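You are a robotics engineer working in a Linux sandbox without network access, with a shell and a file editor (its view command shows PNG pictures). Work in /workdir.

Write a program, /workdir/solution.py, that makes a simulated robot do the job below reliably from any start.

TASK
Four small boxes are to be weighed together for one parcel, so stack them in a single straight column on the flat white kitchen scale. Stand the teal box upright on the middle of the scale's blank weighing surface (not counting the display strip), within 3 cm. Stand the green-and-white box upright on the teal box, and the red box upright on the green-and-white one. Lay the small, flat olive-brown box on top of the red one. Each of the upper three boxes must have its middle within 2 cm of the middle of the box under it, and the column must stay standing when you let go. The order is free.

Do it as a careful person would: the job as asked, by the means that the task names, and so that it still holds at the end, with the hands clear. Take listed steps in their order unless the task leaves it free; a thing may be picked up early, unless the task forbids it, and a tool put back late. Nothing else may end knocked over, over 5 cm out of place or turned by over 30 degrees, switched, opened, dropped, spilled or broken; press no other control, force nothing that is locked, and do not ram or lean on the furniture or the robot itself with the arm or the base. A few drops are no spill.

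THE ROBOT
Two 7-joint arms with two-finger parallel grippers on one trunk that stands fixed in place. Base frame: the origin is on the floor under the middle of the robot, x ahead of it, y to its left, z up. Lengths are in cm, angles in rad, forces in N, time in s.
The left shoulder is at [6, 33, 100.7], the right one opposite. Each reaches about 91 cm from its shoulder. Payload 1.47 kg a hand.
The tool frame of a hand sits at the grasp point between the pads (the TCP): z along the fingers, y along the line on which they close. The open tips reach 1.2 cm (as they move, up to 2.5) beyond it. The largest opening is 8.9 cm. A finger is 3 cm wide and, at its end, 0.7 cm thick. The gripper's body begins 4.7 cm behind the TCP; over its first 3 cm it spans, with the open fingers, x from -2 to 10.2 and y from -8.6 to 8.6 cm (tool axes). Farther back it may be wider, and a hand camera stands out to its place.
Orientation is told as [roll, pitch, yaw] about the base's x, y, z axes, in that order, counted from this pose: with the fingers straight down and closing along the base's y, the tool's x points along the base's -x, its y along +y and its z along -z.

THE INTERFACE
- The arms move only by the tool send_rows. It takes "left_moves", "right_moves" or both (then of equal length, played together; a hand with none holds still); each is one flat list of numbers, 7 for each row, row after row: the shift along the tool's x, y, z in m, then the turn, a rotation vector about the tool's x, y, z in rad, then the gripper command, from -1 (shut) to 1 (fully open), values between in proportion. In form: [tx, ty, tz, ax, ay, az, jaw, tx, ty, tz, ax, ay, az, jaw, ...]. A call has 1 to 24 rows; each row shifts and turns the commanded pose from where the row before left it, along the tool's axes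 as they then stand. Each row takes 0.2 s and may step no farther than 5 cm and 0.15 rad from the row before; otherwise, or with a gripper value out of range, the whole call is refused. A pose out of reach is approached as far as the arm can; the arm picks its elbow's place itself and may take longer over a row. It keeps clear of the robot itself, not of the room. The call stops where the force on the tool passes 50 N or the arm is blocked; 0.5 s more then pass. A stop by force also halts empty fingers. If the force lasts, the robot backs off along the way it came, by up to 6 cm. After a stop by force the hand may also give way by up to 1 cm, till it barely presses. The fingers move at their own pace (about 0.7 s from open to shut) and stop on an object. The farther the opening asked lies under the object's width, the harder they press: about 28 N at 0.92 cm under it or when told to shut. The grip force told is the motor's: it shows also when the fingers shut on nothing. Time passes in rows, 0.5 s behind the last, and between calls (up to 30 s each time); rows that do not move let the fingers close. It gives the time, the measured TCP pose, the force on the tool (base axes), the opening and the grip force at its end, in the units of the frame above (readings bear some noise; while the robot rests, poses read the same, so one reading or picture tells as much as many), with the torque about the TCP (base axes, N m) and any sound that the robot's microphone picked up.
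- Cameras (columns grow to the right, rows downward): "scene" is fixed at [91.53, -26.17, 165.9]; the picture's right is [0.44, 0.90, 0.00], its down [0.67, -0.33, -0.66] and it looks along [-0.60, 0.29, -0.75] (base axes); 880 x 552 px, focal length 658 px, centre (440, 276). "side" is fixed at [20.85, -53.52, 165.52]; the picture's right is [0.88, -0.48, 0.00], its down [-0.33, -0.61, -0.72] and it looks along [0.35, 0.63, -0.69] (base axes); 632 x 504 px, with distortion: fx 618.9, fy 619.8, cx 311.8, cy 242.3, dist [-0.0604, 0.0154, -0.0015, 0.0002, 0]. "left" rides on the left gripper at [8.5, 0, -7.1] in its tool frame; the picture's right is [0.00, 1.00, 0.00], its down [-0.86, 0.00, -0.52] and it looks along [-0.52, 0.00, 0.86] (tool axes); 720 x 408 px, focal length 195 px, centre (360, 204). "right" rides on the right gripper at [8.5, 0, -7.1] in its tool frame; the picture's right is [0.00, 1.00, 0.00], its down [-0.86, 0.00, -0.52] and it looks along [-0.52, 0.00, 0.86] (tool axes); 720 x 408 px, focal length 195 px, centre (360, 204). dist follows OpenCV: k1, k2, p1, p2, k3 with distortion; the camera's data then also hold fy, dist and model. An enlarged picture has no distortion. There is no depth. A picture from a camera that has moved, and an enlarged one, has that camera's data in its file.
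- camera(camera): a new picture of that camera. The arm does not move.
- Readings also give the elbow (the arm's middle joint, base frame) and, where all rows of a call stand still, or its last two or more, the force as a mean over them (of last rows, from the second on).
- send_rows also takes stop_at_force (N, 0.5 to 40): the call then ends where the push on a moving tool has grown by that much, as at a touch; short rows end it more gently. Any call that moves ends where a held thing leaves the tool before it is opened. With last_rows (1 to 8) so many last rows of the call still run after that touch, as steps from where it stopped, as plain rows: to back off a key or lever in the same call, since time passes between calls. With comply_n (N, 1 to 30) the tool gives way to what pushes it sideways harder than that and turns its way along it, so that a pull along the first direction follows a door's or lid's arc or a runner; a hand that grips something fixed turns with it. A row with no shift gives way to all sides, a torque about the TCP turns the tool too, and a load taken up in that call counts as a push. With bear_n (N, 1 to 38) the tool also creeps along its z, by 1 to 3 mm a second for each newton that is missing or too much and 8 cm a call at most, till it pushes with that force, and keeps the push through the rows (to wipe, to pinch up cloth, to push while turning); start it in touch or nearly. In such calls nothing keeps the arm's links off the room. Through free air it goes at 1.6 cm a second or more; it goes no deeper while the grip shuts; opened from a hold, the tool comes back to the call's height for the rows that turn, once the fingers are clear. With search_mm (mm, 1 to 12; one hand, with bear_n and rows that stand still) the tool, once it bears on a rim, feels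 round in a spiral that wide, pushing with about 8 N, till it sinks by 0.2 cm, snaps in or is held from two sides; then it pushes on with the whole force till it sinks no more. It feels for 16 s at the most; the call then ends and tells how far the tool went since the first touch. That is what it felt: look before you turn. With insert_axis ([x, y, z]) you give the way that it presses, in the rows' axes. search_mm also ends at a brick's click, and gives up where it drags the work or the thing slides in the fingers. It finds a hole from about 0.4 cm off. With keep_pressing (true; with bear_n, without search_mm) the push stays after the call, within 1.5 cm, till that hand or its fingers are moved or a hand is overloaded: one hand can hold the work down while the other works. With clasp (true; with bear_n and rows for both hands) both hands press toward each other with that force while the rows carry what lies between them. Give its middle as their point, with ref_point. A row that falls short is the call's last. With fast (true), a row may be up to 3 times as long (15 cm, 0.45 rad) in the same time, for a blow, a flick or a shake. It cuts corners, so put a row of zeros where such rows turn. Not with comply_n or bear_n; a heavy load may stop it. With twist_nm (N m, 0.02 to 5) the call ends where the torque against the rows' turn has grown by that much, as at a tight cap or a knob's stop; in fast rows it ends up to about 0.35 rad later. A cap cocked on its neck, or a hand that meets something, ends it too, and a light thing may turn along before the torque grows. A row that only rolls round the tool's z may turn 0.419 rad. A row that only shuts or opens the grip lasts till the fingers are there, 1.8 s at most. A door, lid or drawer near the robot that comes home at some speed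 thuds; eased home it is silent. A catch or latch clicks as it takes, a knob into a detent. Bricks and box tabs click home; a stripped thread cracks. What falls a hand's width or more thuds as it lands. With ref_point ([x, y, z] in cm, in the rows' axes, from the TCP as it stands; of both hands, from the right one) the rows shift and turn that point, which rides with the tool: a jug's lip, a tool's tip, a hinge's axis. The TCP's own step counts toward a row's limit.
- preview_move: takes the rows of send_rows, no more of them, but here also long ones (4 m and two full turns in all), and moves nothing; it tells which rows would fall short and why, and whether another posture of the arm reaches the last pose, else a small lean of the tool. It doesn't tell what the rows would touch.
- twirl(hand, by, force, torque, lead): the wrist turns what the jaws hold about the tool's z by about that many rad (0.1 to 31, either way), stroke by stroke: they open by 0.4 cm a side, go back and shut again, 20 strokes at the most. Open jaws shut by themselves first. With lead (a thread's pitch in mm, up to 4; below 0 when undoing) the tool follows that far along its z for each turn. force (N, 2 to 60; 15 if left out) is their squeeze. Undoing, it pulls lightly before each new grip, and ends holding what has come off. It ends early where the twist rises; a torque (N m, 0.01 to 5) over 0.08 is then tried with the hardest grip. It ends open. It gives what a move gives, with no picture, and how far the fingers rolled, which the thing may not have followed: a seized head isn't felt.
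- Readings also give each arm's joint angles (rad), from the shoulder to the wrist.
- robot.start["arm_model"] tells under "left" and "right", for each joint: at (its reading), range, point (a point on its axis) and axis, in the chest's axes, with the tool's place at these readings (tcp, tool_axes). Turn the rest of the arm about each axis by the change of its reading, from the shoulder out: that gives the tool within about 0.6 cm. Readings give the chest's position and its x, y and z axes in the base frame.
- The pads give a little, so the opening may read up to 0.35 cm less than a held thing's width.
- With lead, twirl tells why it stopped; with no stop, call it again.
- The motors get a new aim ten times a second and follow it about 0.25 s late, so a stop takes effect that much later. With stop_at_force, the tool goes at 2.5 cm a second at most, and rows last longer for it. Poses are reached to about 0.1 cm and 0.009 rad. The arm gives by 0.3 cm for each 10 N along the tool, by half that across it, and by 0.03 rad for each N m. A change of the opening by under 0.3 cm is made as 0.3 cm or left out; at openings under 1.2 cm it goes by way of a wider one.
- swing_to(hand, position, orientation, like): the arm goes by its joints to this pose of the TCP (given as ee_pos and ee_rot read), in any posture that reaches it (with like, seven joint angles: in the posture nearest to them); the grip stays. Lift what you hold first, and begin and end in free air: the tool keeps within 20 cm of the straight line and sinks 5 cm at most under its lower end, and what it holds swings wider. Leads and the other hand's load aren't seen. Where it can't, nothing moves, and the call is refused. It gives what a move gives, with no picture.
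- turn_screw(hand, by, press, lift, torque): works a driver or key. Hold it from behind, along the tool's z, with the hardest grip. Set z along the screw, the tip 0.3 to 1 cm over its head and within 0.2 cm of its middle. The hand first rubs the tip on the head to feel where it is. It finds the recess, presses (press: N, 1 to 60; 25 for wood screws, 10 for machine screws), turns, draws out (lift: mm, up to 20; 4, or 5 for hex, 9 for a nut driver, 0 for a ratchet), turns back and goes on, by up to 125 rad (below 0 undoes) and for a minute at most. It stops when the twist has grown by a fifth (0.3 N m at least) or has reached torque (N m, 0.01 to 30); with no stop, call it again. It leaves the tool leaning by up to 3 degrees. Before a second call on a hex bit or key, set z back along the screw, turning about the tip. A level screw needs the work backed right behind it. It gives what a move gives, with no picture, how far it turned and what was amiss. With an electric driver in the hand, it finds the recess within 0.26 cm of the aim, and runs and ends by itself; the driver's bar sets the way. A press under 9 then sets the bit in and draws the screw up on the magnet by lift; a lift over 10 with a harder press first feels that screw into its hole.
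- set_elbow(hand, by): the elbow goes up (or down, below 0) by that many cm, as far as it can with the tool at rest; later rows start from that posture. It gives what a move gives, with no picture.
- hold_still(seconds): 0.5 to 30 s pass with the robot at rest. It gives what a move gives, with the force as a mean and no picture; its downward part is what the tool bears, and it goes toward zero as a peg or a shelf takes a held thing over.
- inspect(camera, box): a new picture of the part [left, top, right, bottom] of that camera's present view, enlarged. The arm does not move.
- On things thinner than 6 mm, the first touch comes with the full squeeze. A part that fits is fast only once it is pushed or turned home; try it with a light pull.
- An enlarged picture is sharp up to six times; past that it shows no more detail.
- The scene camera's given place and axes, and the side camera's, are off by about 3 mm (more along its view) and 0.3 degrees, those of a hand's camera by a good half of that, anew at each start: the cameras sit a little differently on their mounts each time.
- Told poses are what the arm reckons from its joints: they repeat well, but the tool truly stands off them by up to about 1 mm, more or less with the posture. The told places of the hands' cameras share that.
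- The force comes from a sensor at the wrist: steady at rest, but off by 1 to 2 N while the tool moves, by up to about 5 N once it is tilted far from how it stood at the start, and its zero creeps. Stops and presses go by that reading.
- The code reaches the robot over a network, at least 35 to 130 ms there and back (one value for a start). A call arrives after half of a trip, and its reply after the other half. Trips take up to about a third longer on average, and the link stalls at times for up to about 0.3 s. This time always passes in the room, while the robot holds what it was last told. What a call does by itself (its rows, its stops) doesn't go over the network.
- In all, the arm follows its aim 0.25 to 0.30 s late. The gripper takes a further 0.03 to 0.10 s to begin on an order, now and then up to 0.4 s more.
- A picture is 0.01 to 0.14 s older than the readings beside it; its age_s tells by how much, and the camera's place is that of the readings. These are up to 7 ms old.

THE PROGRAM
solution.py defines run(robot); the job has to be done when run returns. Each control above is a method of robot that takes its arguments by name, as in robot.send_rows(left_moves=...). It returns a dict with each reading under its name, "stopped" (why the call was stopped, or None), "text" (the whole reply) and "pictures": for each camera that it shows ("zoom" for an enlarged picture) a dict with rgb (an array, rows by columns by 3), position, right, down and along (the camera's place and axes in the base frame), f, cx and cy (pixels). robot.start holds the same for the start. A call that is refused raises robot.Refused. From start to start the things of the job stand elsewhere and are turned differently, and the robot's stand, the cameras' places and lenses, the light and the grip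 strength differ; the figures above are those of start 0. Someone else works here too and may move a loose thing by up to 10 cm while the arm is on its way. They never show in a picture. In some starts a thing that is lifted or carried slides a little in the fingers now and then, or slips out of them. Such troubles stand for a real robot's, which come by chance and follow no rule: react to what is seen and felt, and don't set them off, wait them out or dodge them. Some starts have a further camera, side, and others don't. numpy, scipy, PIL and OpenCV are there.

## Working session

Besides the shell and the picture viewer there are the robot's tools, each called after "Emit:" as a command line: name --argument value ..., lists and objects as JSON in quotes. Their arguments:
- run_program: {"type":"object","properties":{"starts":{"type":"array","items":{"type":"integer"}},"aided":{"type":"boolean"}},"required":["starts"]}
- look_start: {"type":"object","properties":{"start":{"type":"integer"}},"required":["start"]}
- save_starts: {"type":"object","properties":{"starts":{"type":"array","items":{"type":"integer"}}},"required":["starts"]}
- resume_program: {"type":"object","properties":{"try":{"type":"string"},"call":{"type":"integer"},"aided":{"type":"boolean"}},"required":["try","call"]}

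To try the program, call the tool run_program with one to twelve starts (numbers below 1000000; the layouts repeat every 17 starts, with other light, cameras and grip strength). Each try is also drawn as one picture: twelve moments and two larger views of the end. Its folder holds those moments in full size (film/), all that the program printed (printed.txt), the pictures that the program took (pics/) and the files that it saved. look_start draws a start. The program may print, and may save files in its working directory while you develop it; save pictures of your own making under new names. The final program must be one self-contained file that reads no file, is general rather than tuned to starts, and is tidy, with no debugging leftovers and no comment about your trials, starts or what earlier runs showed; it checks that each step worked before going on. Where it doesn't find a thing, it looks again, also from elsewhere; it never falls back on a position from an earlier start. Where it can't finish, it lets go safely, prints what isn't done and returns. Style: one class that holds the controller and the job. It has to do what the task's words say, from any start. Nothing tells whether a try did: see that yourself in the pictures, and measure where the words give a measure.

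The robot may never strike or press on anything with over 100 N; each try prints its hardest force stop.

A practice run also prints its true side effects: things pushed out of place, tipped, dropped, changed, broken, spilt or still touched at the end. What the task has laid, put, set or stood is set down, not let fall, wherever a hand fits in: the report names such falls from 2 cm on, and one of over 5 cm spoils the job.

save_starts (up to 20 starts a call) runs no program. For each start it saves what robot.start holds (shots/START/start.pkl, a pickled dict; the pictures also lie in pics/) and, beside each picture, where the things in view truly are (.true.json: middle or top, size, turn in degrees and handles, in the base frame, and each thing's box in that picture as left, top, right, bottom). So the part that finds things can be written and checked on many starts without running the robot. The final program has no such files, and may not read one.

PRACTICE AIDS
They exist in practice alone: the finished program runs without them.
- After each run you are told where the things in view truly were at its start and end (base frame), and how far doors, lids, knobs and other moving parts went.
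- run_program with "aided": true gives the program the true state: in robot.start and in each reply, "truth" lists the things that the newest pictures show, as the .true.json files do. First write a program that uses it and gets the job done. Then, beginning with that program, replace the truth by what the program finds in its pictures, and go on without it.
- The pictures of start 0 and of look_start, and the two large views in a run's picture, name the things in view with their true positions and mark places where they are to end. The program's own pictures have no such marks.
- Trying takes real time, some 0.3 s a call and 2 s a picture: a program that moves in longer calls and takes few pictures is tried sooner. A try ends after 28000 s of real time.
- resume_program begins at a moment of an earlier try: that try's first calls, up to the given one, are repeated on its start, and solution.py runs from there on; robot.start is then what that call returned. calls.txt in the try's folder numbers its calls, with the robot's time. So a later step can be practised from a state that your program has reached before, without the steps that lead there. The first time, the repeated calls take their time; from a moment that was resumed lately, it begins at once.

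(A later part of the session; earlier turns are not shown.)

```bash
            tools[:, :3, :3] = (Rotation.from_euler("ZXY", np.c_[heading + bearing, roll, lean]).as_matrix()
                                @ CAMERA_AHEAD)
            tools[:, :3, 3] = shoulder + radius[:, None] * np.c_[np.cos(bearing), np.sin(bearing), 0 * bearing]
            heights = self.travel_heights(hand, tools, opening, load, self.blocks())
            heights = np.max([heights, np.r_[heights[1:], 0], np.r_[0, heights[:-1]]], axis=0)
            heights[[0, -1]] = np.maximum(heights[[0, -1]], [start[2, 3], end[2, 3]])
            apart = np.abs(shares[:, None] - shares) * extent
            tools[:, 2, 3] = (heights - slope * apart).max(1)
            path = np.concatenate([start[None], tools, end[None]])
            awkward = np.isinf(self.strain(hand, tools)).sum()
            length = np.linalg.norm(np.diff(path[:, :3, 3], axis=0), axis=1).sum()
            options.append((100 * awkward + length + (pull if load else 0), list(path[1:])))
        return [path for _, path in sorted(options, key=lambda option: option[0])]

    # ------------------------------------------------------------------ moving

    @staticmethod
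    def other(hand):
        return HANDS[1 - HANDS.index(hand)]

    def tcp(self, hand):
        rotation = Rotation.from_euler("xyz", self.readings[hand + "_ee_rot"]).as_matrix()
        return make_pose(rotation @ TOOL_AT_ZERO, self.readings[hand + "_ee_pos"])

    def rows(self, hand, poses):
        rows, jaw = [], float(np.clip(2 * self.opening[hand] / FULL_OPENING - 1, -1, 1))
        for before, after in zip([self.aim[hand]] + poses, poses):
            step = np.linalg.inv(before) @ after
            rows += [*step[:3, 3] / 100, *Rotation.from_matrix(step[:3, :3]).as_rotvec(), jaw]
        return {hand + "_moves": [float(value) for value in rows]}

    @staticmethod
    def paced(path, step, ease):
        """Poses along a path, a row apart, that start and end gently if asked to."""
        twists = np.array([twist_between(a, b) for a, b in zip(path, path[1:])])
        lengths = np.maximum(np.linalg.norm(twists[:, :3], axis=1) / step,
                             np.linalg.norm(twists[:, 3:], axis=1) / 0.14) + 1e-9
        marks = np.r_[0, np.cumsum(lengths)]
        count = int(np.ceil(marks[-1] + 1.9 * ease))
        speeds = np.minimum(np.minimum(np.arange(1, count + 1), np.arange(count, 0, -1)), 3 if ease else 1)
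        poses = []
        for mark in np.cumsum(speeds) / speeds.sum() * marks[-1]:
            k = min(np.searchsorted(marks, mark) - 1, len(lengths) - 1)
            poses.append(nudged(path[k], twists[k] * (mark - marks[k]) / lengths[k]))
        return poses

    def follow(self, hand, path, step, force=None):
        """Move through the poses; False if a touch, a slip or anything else ends it early."""
        poses = self.paced([self.aim[hand]] + path, step, ease=force is None)
        guard = {} if force is None else {"stop_at_force": force}
        for k in range(0, len(poses), 24):
            self.readings = self.robot.send_rows(**self.rows(hand, poses[k:k + 24]), **guard)
            self.aim[hand] = poses[k:k + 24][-1]
            if self.readings["stopped"] or differ(self.aim[hand], self.tcp(hand), 0.6, 0.06):
                self.aim[hand] = self.tcp(hand)
                return False
        return True

    def reachable(self, hand, path):
        """Ask the robot whether it could follow a path to its end."""
        picks = np.unique(np.linspace(0, len(path) - 1, 24).round().astype(int))
        try:
            return "short" not in self.robot.preview_move(**self.rows(hand, [path[k] for k in picks]))["text"]
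        except self.robot.Refused:
            return False

    def travel(self, hand, end):
        load = self.load if self.load and self.load.hand == hand else None
        for path in self.route(hand, self.aim[hand], end, self.opening[hand], load)[:4]:
            if self.reachable(hand, path):
                return self.follow(hand, path, 3.0 if load else 4.5)
        return False

    def set_jaws(self, hand, opening):
        if abs(opening - self.opening[hand]) > 0.01:
            self.opening[hand] = opening
            self.readings = self.robot.send_rows(**self.rows(hand, [self.aim[hand]]))

    def park(self, hand):
        """Take a hand out to its own side, clear of the counter and of the other arm."""
        arm = self.arms[hand]
        side = np.sign(arm.shoulder[1])
        rotation = turn(Z, side * 0.8 - side * 2.2) @ CAMERA_AHEAD
        place = arm.shoulder + [32 * np.cos(0.8), side * 32 * np.sin(0.8), 7]
        if np.linalg.norm(self.aim[hand][:2, 3] - place[:2]) > 6:
            self.travel(hand, make_pose(rotation, place))

    # ------------------------------------------------------------------ planning

    def grips(self, name, pose, leans, tipped=False):
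        """Tool poses in the box's axes that close on two opposite walls, with the opening's width."""
        half, up = SIZE[name] / 2, up_axis(pose)
        for k, sign, lean in itertools.product(range(3), (1, -1), np.radians(leans)):
            width, y = SIZE[name][k], sign * np.eye(3)[k]
            if up[k] or width > WIDEST_GRIP:
                continue
            z = turn(y, lean) @ -up
            x = np.cross(y, z)
            back = np.abs(z) @ half - PALM + (2.2 - 1.2 * min(abs(lean) / 0.6, 1))
            # The fingertips stay off the ground, also when the box has been tipped by a quarter turn.
            for ground in [up] + [turn(y, np.sign(lean) * np.pi / 2) @ up] * tipped:
                lowest = self.finger_reach(width) * -(z @ ground) + 1.6 * abs(x @ ground)
                back = max(back, (lowest + 0.6 - np.abs(ground) @ half) / -(z @ ground))
            yield Record(pose=make_pose(np.c_[x, y, z], -back * z), width=width, lean=lean, axis=y,
                         cost=(lean / 0.6) ** 2 * (1 if lean > 0 else 2) + (1.5 if k != 1 else 0))

    def visit(self, hand, name, pose, grip, boxes):
        """The cost of taking or leaving a box at a pose, and the opening to do it with."""
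        tool = pose @ grip.pose
        if np.isinf(self.strain(hand, np.array([tool, shifted(tool, 3 * Z)]))).any():
            return np.inf, None
        blocks = self.blocks(name, boxes)
        options = []
        for spare in (2.6, 1.4):
            opening = min(grip.width + spare, FULL_OPENING)
            centres, radii = self.outline(hand, np.array([shifted(tool, k * Z) for k in (0, 2, 4, 7)]), opening)
            foot = pose[2, 3] - half_height(name, pose)
            beside = [(at, half) for at, half in blocks if at[2, 3] + np.abs(at[2, :3]) @ half > foot + 0.5]
            room = self.room(centres, radii, beside + self.snags).min()
            if room < 0.1 or (centres[0, :, 2] - radii).min() < foot + 0.2:
                continue
            low = centres[0][centres[0, :, 2] - radii < self.counter + 5]
            clutter = 1.0 * (self.clutter_distance(low) < 0.5).sum() / 4 if len(low) else 0
            options.append((2 * max(1.2 - room, 0) + clutter + (0.6 if spare < 2 else 0), opening))
        if not options:
            return np.inf, None
        cost, opening = min(options)
        load = Record(name=name, pose=np.linalg.inv(grip.pose))
        hovers = [self.above(hand, tool, opening, None, blocks + [(pose, SIZE[name] / 2)]),
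                  self.above(hand, tool, grip.width, load, blocks)]
        return cost + self.strain(hand, np.array([tool] + hovers)).max(), opening

    def pickups(self, name, boxes, leans, tipped=False):
        """The ways to take a box from where it is."""
        found = []
        for hand, grip in itertools.product(HANDS, self.grips(name, boxes[name], leans, tipped)):
            cost, opening = self.visit(hand, name, boxes[name], grip, boxes)
            if np.isfinite(cost):
                found.append(Record(hand=hand, name=name, grip=grip, opening=opening, cost=cost + grip.cost))
        return sorted(found, key=lambda pickup: pickup.cost)

    def transfers(self, pickups, goals, boxes, stacking):
        """Each pickup joined with each of the poses (with their costs) that it can bring the box to."""
        found = []
        for pickup in pickups:
            for goal, extra in goals:
                cost, opening = self.visit(pickup.hand, pickup.name, goal, pickup.grip, boxes)
                if np.isfinite(cost):
                    found.append(Record(**{**vars(pickup), "cost": pickup.cost + cost + extra},
                                        goal=goal, release=opening, stacking=stacking))
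        return sorted(found, key=lambda move: move.cost)

    def stacking_moves(self, name, boxes, goal, pickups=None):
        if boxes[name][2, 2] < 0.7:
            return []
        if pickups is None:
            pickups = self.pickups(name, boxes, (0, 12, 24, 32, 40, -12))
        return self.transfers(pickups, [(goal, 0), (goal @ make_pose(turn(Z, np.pi), 0), 0)], boxes, True)

    def choose_column_yaw(self):
        """Turn the column so that all the boxes can be brought to it with the least strain."""
        yaws = np.arctan2(self.scale[1, 0], self.scale[0, 0]) + np.radians(np.arange(0, 180, 15))
        costs = np.where(np.arange(len(yaws)) % 6, 0.5, 0.0)
        for level, name in enumerate(ORDER):
            waiting = {other: self.boxes[other] for other in ORDER[level:]}
            pickups = self.pickups(name, waiting, (0, 12, 24, 32, 40))
            for k, yaw in enumerate(yaws):
                column, top = {}, self.scale[:3, 3]
                for other in ORDER[:level + 1]:
                    column[other] = make_pose(turn(Z, yaw), top + SIZE[other][2] / 2 * Z)
                    top = top + SIZE[other][2] * Z
                moves = self.stacking_moves(name, {**column, **waiting}, column[name], pickups)
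                costs[k] += min([move.cost for move in moves] + [10])
        self.column_yaw = yaws[costs.argmin()]

    @staticmethod
    def tips_needed(name, pose):
        """How many quarter turns in the fingers it takes to get a box upright."""
        up = up_axis(pose)
        if up[2]:
            return 0 if up[2] > 0 else 2
        return 1 if up[0] or SIZE[name][0] <= WIDEST_GRIP else 2

    def free_spots(self, name):
        """Bare places on the counter, with their costs: the nearer to both arms, the better."""
        hull = cv2.convexHull(np.array(self.footholds, np.float32))
        points = self.plane(self.counter + 0.5, 2.0).reshape(-1, 3)
        inside = np.array([cv2.pointPolygonTest(hull, (x, y), True) for x, y, _ in points.tolist()])
        room = np.minimum(self.clutter_distance(points), self.room(points[:, None], 0, self.blocks(name)))
        reach = np.max([np.linalg.norm(points[:, :2] - arm.shoulder[:2], axis=1) for arm in self.arms.values()], 0)
        costs = (0.4 * np.maximum(10 - room, 0) + 0.15 * np.maximum(reach - 58, 0) + 0.2 * np.maximum(-inside, 0)
                 + 0.02 * np.linalg.norm(points[:, :2] - self.boxes[name][:2, 3], axis=1))
        costs[(room < 5.5) | (inside < -8)] = np.inf
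        spots = []
        while len(spots) < 4 and np.isfinite(costs.min()):
            spots.append((points[costs.argmin(), :2], costs.min()))
            costs[np.linalg.norm(points[:, :2] - spots[-1][0], axis=1) < 5] = np.inf
        return spots

    def counter_poses(self, name, rotation, spots):
        poses = []
        for (spot, cost), yaw in itertools.product(spots, np.radians(np.arange(0, 360, 30))):
            pose = make_pose(turn(Z, yaw) @ rotation, [*spot, 0])
            poses.append((shifted(pose, (self.counter + half_height(name, pose)) * Z), cost + 0.1 * abs(wrap(yaw))))
        return poses

    def counter_moves(self, name, tipping):
        """Moves that put a box on a free spot, either as it is or a quarter turn nearer to upright."""
        spots, level, moves = self.free_spots(name), levelled(self.boxes[name]), []
        leans = (45, 55, -45, -35) if tipping else (0, 12, 24, 32, 40, -12)
        for pickup in self.pickups(name, self.boxes, leans, tipping):
            tip = make_pose(turn(pickup.grip.axis, -np.sign(pickup.grip.lean) * np.pi / 2 * tipping), 0)
            if self.tips_needed(name, level @ tip) <= self.tips_needed(name, level) - tipping and len(moves) < 60:
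                goals = self.counter_poses(name, (level @ tip)[:3, :3], spots)
                moves += self.transfers([pickup], goals, self.boxes, False)
        return sorted(moves, key=lambda move: move.cost)

    def onward_cost(self, move):
        """What it will cost to go on with a box from where a move leaves it."""
        boxes = {**self.boxes, move.name: move.goal}
        if self.tips_needed(move.name, move.goal):
            needed = self.tips_needed(move.name, move.goal)
            ways = [p for p in self.pickups(move.name, boxes, (45, 55, -45, -35), True) if needed > self.tips_needed(
                move.name, move.goal @ make_pose(turn(p.grip.axis, -np.sign(p.grip.lean) * np.pi / 2), 0))]
        else:
            ways = self.stacking_moves(move.name, boxes, self.place_in_column(move.name))
        return min([way.cost for way in ways] + [20])

    def next_moves(self):
        """What may be done next, the best first."""
        name = ORDER[self.levels_built()]
        goal = self.place_in_column(name)
        obstacles = self.resting_on(name) + self.in_the_way(name, goal, 1.0)
        if obstacles:
            return self.counter_moves(max(obstacles, key=lambda other: self.boxes[other][2, 3]), False)
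        moves = self.stacking_moves(name, self.boxes, goal)
        if moves:
            return moves
        for tipping in (True, False) if self.tips_needed(name, self.boxes[name]) else (False,):
            moves = self.counter_moves(name, tipping)[:24]
            if moves:
                return sorted(moves, key=lambda move: move.cost + self.onward_cost(move))
        crowding = self.in_the_way(name, self.boxes[name], 6.0) + self.in_the_way(name, goal, 6.0)
        return [move for other in crowding if other not in ORDER[:self.levels_built()]
                for move in self.counter_moves(other, False)[:4]]

    def rehearse(self, move):
        """Whether the robot itself finds every part of a move in reach."""
        hand, load = move.hand, Record(name=move.name, pose=np.linalg.inv(move.grip.pose))
        take, leave = self.boxes[move.name] @ move.grip.pose, move.goal @ move.grip.pose
        blocks = self.blocks(move.name)
        hover = self.above(hand, take, move.opening)
        lifted, arrived = (self.above(hand, tool, move.grip.width, load, blocks) for tool in (take, leave))
        clear = self.above(hand, leave, move.release, None, blocks + [(move.goal, SIZE[move.name] / 2)])
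        there = self.route(hand, self.aim[hand], hover, move.opening, None)[0]
        across = self.route(hand, lifted, arrived, move.grip.width, None)[0]

        def thinned(path):
            return [path[k] for k in np.unique(np.linspace(0, len(path) - 1, 9).round().astype(int))]

        return self.reachable(hand, thinned(there) + [take, lifted] + thinned(across) + [leave, clear])

    def choose_move(self):
        for move in self.next_moves()[:12]:
            self.park(self.other(move.hand))
            if self.rehearse(move):
                return move
        raise RuntimeError(f"no way found to bring the {ORDER[self.levels_built()]} box to its place")

    # ------------------------------------------------------------------ taking and setting down

    def holding(self):
        hand = self.load.hand
        return (self.readings[hand + "_gripper_width"] > self.load.width - SQUEEZE + 0.2
                and self.readings[hand + "_grasp_force"] > 2.0)

    def withdraw(self, hand):
        self.follow(hand, [self.above(hand, self.aim[hand])], 2.5)

    def take(self, move):
        """Go over the box, make sure of it from near, and grip it."""
        hand, name = move.hand, move.name
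        planned = self.boxes[name]
        self.set_jaws(hand, move.opening)
        hover = self.above(hand, shifted(planned @ move.grip.pose, 7 * Z))
        if np.isinf(self.strain(hand, hover[None])[0]):
            hover = self.above(hand, planned @ move.grip.pose)
        if not self.travel(hand, hover):
            return False
        built = self.levels_built()
        views = self.look([hand])
        if name in self.unseen or self.levels_built() != built or differ(planned, self.boxes[name], 1.8, 0.25):
            print(f"The {name} box is not as it was last seen; planning again.")
            return False
        self.gauge_counter(name, views, 1.0)
        if np.isinf(self.visit(hand, name, self.boxes[name], move.grip, self.boxes)[0]):
            return False
        tool = self.boxes[name] @ move.grip.pose
        self.follow(hand, [self.above(hand, tool)], 2.0)
        if not self.follow(hand, [tool], 0.5, force=4.0) and self.aim[hand][2, 3] > tool[2, 3] + 0.6:
            print(f"The fingers met something on the way down to the {name} box.")
            tips = apply(self.aim[hand], self.hand_spheres(move.opening)[:4, :3])
            self.snags += [(make_pose(np.eye(3), tip - 0.6 * Z), np.full(3, 0.1)) for tip in tips]
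            self.withdraw(hand)
            return False
        expected = np.linalg.inv(self.aim[hand]) @ self.boxes[name]
        seen = self.held_pose(self.photograph(hand), hand, name, expected)
        if seen is None or differ(seen, expected, 1.5, 0.3):
            print(f"The {name} box is not between the fingers.")
            self.withdraw(hand)
            return False
        self.set_jaws(hand, move.grip.width - SQUEEZE)
        self.load = Record(hand=hand, name=name, pose=np.linalg.inv(move.grip.pose), width=move.grip.width)
        if not self.holding() or self.readings[hand + "_gripper_width"] > move.grip.width + 0.4:
            print(f"The grip on the {name} box did not take.")
            self.load = None
            self.set_jaws(hand, move.opening)
            self.withdraw(hand)
            self.unsettled.add(name)
            return False
        self.load.pose = np.linalg.inv(self.tcp(hand)) @ self.boxes[name]
        self.load.pose = self.squared(self.load.pose)
        self.snags = []
        return True

    @staticmethod
    def squared(pose):
        """A box's pose in the tool's axes once the pads have centred it and turned it square."""
        across = pose[:3, np.abs(pose[1, :3]).argmax()]
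        across = across * np.sign(across[1])
        return nudged(pose, np.r_[0, -pose[1, 3], 0, unit(np.cross(across, Y)) * np.arccos(min(across[1], 1))])

    def check_load(self, view):
        """See whether the held box has slid in the fingers, and allow for it."""
        load = self.load
        seen = self.held_pose(view, load.hand, load.name, load.pose)
        if seen is None or not differ(seen, load.pose, 0.45, 0.045):
            return False
        print(f"The {load.name} box has slid in the fingers; allowing for it.")
        load.pose = seen
        return True

    def destination(self, move):
        """The tool's pose that sets the held box down where the move wants it."""
        goal = move.goal
        if move.stacking:
            goal = self.place_in_column(move.name)
            if goal[:3, 0] @ move.goal[:3, 0] < 0:
                goal = goal @ make_pose(turn(Z, np.pi), 0)
        return goal @ np.linalg.inv(self.load.pose)

    def touch_down(self, hand, tool):
        """Lower the held box till it bears; the height of the touch over the expected one."""
        if self.follow(hand, [shifted(tool, 0.9 * Z)], 0.4, force=3.0):
            if self.follow(hand, [shifted(tool, -1.2 * Z)], 0.1, force=2.5):
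                return None
        return self.aim[hand][2, 3] - tool[2, 3]

    def deliver(self, move):
        """Carry the held box to its place and set it down. False if it is still held or lost."""
        hand, name = move.hand, move.name
        if not self.follow(hand, [self.above(hand, self.aim[hand], load=self.load)], 2.0) and not self.holding():
            return False
        for _ in range(6):
            tool = self.destination(move)
            arrived = self.travel(hand, self.above(hand, tool, load=self.load))
            if not self.holding():
                return False
            if not arrived:
                continue
            self.check_load(self.look([hand])[0])
            if move.stacking and self.levels_built() < ORDER.index(name):
                print("The column has changed.")
                return False
            if differ(self.destination(move), tool, 1.5, 0.2):
                continue
            tool = self.destination(move)
            self.follow(hand, [self.above(hand, tool, load=self.load)], 1.0)
            early = self.touch_down(hand, tool)
            if not self.holding():
                return False
            self.check_load(self.photograph(hand))
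            error = twist_between(self.tcp(hand), self.destination(move))
            if (early is not None and np.hypot(*error[:2]) < 0.7 and abs(error[2]) < 0.8
                    and np.linalg.norm(error[3:]) < 0.06):
                self.release(move.release)
                return True
            print(f"The {name} box does not sit right; lifting it to try again.")
            self.follow(hand, [self.above(hand, self.aim[hand], load=self.load)], 1.5)
        return False

    def release(self, opening):
        hand, name = self.load.hand, self.load.name
        pose = levelled(self.tcp(hand) @ self.load.pose)
        drops = self.supports(name, pose[:3, 3]) + half_height(name, pose) - pose[2, 3]
        self.boxes[name] = shifted(pose, drops[np.abs(drops).argmin()] * Z)
        self.load = None
        self.set_jaws(hand, opening)
        self.withdraw(hand)

    def put_aside(self):
        """Set the held box down on a free spot of the counter, else where it came from."""
        load = self.load
        grip = Record(pose=np.linalg.inv(load.pose), width=load.width)
        pickup = Record(hand=load.hand, name=load.name, grip=grip, cost=0)
        home = self.boxes[load.name]
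        goals = self.counter_poses(load.name, levelled(home)[:3, :3], self.free_spots(load.name)) + [(home, 5)]
        for move in self.transfers([pickup], goals, self.boxes, False)[:3]:
            if self.deliver(move) or not self.holding():
                return
        if self.follow(load.hand, [shifted(self.aim[load.hand], -30 * Z)], 0.4, force=3.0):
            raise RuntimeError(f"found nothing to set the {load.name} box down on")
        self.release(min(load.width + 2, FULL_OPENING))

    def recover(self):
        """After a slip: get the hand clear, and find out how everything lies now."""
        hand, name = self.load.hand, self.load.name
        print(f"The {name} box has slipped out of the fingers.")
        self.boxes[name] = self.tcp(hand) @ self.load.pose
        self.load = None
        self.set_jaws(hand, min(self.opening[hand] + 3, FULL_OPENING))
        self.follow(hand, [shifted(self.aim[hand], 3 * Z)], 2.0)
        self.readings = self.robot.hold_still(seconds=1.0)
        del self.boxes[name]
        self.unsettled.add(name)
        self.survey(self.look(HANDS), ORDER)

    # ------------------------------------------------------------------ the job

    def build(self):
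        views = [self.digest(picture) for picture in self.robot.start["pictures"].values()]
        self.take_in(views)
        self.map_clutter(self.survey(views, ORDER))
        self.footholds = [pose[:2, 3] for pose in self.boxes.values()]
        self.footholds += list(apply(self.scale, lattice([-7, 10], [-7, 7], [0]))[:, :2])
        for _ in range(MOST_MOVES):
            if self.levels_built() == len(ORDER):
                for hand in HANDS:
                    self.park(hand)
                self.survey(self.look([], self.boxes["green"][:3, 3]), ORDER)
                if self.levels_built() == len(ORDER):
                    return
            if self.levels_built() == 0:
                self.choose_column_yaw()
            move = self.choose_move()
            if self.take(move) and not self.deliver(move):
                if self.holding():
                    self.put_aside()
                if self.load:
                    self.recover()
            self.survey(self.look([move.hand]), ORDER[self.levels_built():][:1])
        raise RuntimeError("too many attempts")

    def run(self):
        try:
            self.build()
            print("Done: the four boxes stand in one column on the scale.")
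        except (RuntimeError, self.robot.Refused) as trouble:
            print("Cannot finish:", trouble)
            print("Not in place:", ", ".join(ORDER[self.levels_built():]) or "none, but not confirmed")
            if self.load and self.holding():
                self.put_aside()
            for hand in HANDS:
                self.park(hand)


def run(robot):
    Stacker(robot).run()
E
cat > dev/t_plan.py <<'E'
import sys,time; sys.path.insert(0,'dev')
import data
from src import *
np.set_printoptions(precision=2,suppress=True,linewidth=200)
ids=list(map(int,sys.argv[1:])) or range(17)
for i in ids:
    s,tr=data.load(i); o=Stacker(Record(start=s)); t=time.time()
    views=[o.digest(p) for p in s['pictures'].values()]
    o.take_in(views); o.map_clutter(views); t1=time.time()
    err=[np.abs(o.boxes[n][:3,3]-tr[n][:3,3]).max() for n in ORDER]
    o.choose_column_yaw(); t2=time.time()
    out=[]
    for n in ORDER:
        mv=o.stacking_moves(n,o.boxes,o.place_in_column(n))
        if mv:
            m=mv[0]; out.append(f'{n}:{m.hand[0]} {np.degrees(m.grip.lean):.0f} w{m.grip.width} o{m.opening:.1f} c{m.cost:.1f} ({len(mv)})')
        else: out.append(f'{n}: NONE')
        o.boxes[n]=o.place_in_column(n)
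    print(i,f'counter {o.counter:.2f} yaw {np.degrees(o.column_yaw):.0f}',np.array(err),o.unseen,' | '.join(out),f'{t1-t:.1f} {t2-t1:.1f} {time.time()-t2:.1f}')
E
python3 dev/t_plan.py
```

```text
0 counter 92.15 yaw 0 [0.27 0.32 0.15 0.52] set() teal:r 0 w4.0 o6.6 c0.0 (38) | green:r 32 w3.0 o5.6 c0.9 (7) | red: NONE | olive:r 12 w4.5 o7.1 c0.1 (28) 1.2 2.7 0.5
1 counter 91.34 yaw 151 [0.61 0.66 0.66 0.96] set() teal:r 12 w4.0 o6.6 c0.6 (51) | green:l 24 w3.0 o5.6 c0.9 (5) | red:l 32 w3.0 o5.6 c1.1 (3) | olive:l 32 w4.5 o7.1 c2.7 (6) 1.1 2.4 0.5
2 counter 91.40 yaw 150 [0.55 0.6  0.6  0.55] set() teal:r 0 w4.0 o6.6 c1.0 (53) | green:l 32 w3.0 o5.6 c1.2 (7) | red:l 32 w3.0 o5.6 c1.1 (3) | olive:r 24 w4.5 o5.9 c1.1 (12) 1.1 2.5 0.5
3 counter 91.40 yaw 0 [0.55 0.6  0.6  0.55] set() teal:r 12 w4.0 o6.6 c0.1 (28) | green:r 24 w3.0 o5.6 c1.5 (5) | red:r 32 w3.0 o5.6 c1.8 (2) | olive:r 24 w4.5 o7.1 c0.5 (9) 1.1 2.0 0.4
4 counter 91.99 yaw 134 [0.07 0.34 0.11 0.35] set() teal:r 0 w4.0 o6.6 c0.5 (64) | green:l 12 w3.0 o5.6 c0.3 (9) | red:l 24 w3.0 o5.6 c1.7 (4) | olive:l 24 w4.5 o7.1 c2.5 (7) 1.2 3.1 0.5
5 counter 91.46 yaw 135 [0.49 0.54 0.54 0.49] set() teal:r 0 w4.0 o6.6 c0.0 (41) | green:l 32 w3.0 o5.6 c1.0 (9) | red:l 32 w3.0 o5.6 c1.1 (3) | olive:r 32 w4.5 o7.1 c0.9 (10) 1.2 2.1 0.5
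6 counter 91.48 yaw -1 [0.47 0.52 0.52 0.47] set() teal:r 24 w7.5 o8.9 c2.0 (19) | green:r 12 w3.0 o5.6 c0.1 (12) | red:r 32 w3.0 o5.6 c1.4 (4) | olive:r 12 w4.5 o7.1 c0.1 (28) 1.0 2.5 0.5
7 counter 91.49 yaw 0 [0.46 0.51 0.51 0.46] set() teal:r 0 w4.0 o6.6 c0.0 (56) | green:r 12 w3.0 o5.6 c0.3 (10) | red:r 32 w3.0 o5.6 c1.5 (3) | olive:r 24 w4.5 o7.1 c0.5 (17) 1.2 3.2 0.6
8 counter 91.47 yaw 136 [0.48 0.53 0.53 0.48] set() teal:r 0 w4.0 o6.6 c1.0 (41) | green:r 12 w3.0 o5.6 c0.2 (20) | red:l 40 w3.0 o5.6 c1.4 (3) | olive:r 24 w4.5 o7.1 c0.5 (14) 1.1 2.4 0.5
9 counter 91.63 yaw 0 [0.32 0.37 0.37 0.36] set() teal:r 0 w4.0 o6.6 c0.3 (46) | green:r 24 w3.0 o5.6 c1.0 (8) | red:r 32 w3.0 o5.6 c1.4 (4) | olive:r 12 w4.5 o7.1 c0.1 (31) 1.2 3.1 0.6
10 counter 91.81 yaw 0 [0.28 0.39 0.3  0.52] set() teal:l 12 w4.0 o6.6 c1.1 (5) | green:l 24 w3.0 o5.6 c1.3 (5) | red:l 32 w3.0 o5.6 c0.9 (3) | olive:r 0 w4.5 o7.1 c0.8 (29) 1.2 1.5 0.3
11 counter 91.78 yaw 1 [0.33 0.22 0.24 0.17] set() teal:r 0 w4.0 o6.6 c1.0 (60) | green:r 12 w3.0 o5.6 c0.1 (15) | red:r 32 w3.0 o5.6 c1.0 (5) | olive:r 12 w4.5 o7.1 c0.3 (25) 1.1 4.0 0.7
12 counter 91.49 yaw -1 [0.46 0.51 0.51 0.87] set() teal:r 0 w4.0 o6.6 c0.0 (57) | green:r 12 w3.0 o5.6 c0.1 (15) | red:r 12 w3.0 o5.6 c0.3 (10) | olive:r 12 w4.5 o7.1 c2.1 (20) 1.2 3.7 0.7
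13 counter 91.10 yaw 149 [0.85 0.9  0.9  0.85] set() teal:r 12 w4.0 o6.6 c0.1 (38) | green:l 40 w3.0 o5.6 c2.5 (1) | red:l 32 w3.0 o5.6 c1.7 (3) | olive:r 24 w4.5 o5.9 c1.1 (14) 1.0 1.8 0.4
14 counter 91.49 yaw 0 [0.46 0.51 0.51 0.46] set() teal:r 0 w4.0 o6.6 c1.0 (56) | green:r 0 w3.0 o5.6 c0.0 (12) | red:r 32 w3.0 o5.6 c1.5 (3) | olive:r 12 w4.5 o7.1 c1.9 (22) 1.3 3.3 0.6
15 counter 91.73 yaw 0 [0.22 0.36 0.42 0.79] set() teal:r 0 w4.0 o6.6 c1.0 (30) | green:r 12 w3.0 o5.6 c0.3 (9) | red:r 32 w3.0 o5.6 c1.1 (3) | olive:r 12 w4.5 o7.1 c1.9 (18) 1.2 2.7 0.5
16 counter 91.35 yaw 91 [0.6  0.65 0.65 0.6 ] set() teal:r 0 w4.0 o6.6 c0.0 (58) | green:r 0 w3.0 o5.6 c0.0 (25) | red:l 32 w3.0 o5.6 c1.3 (7) | olive:r 24 w7.5 o8.9 c2.1 (17) 1.3 3.4 0.6
```

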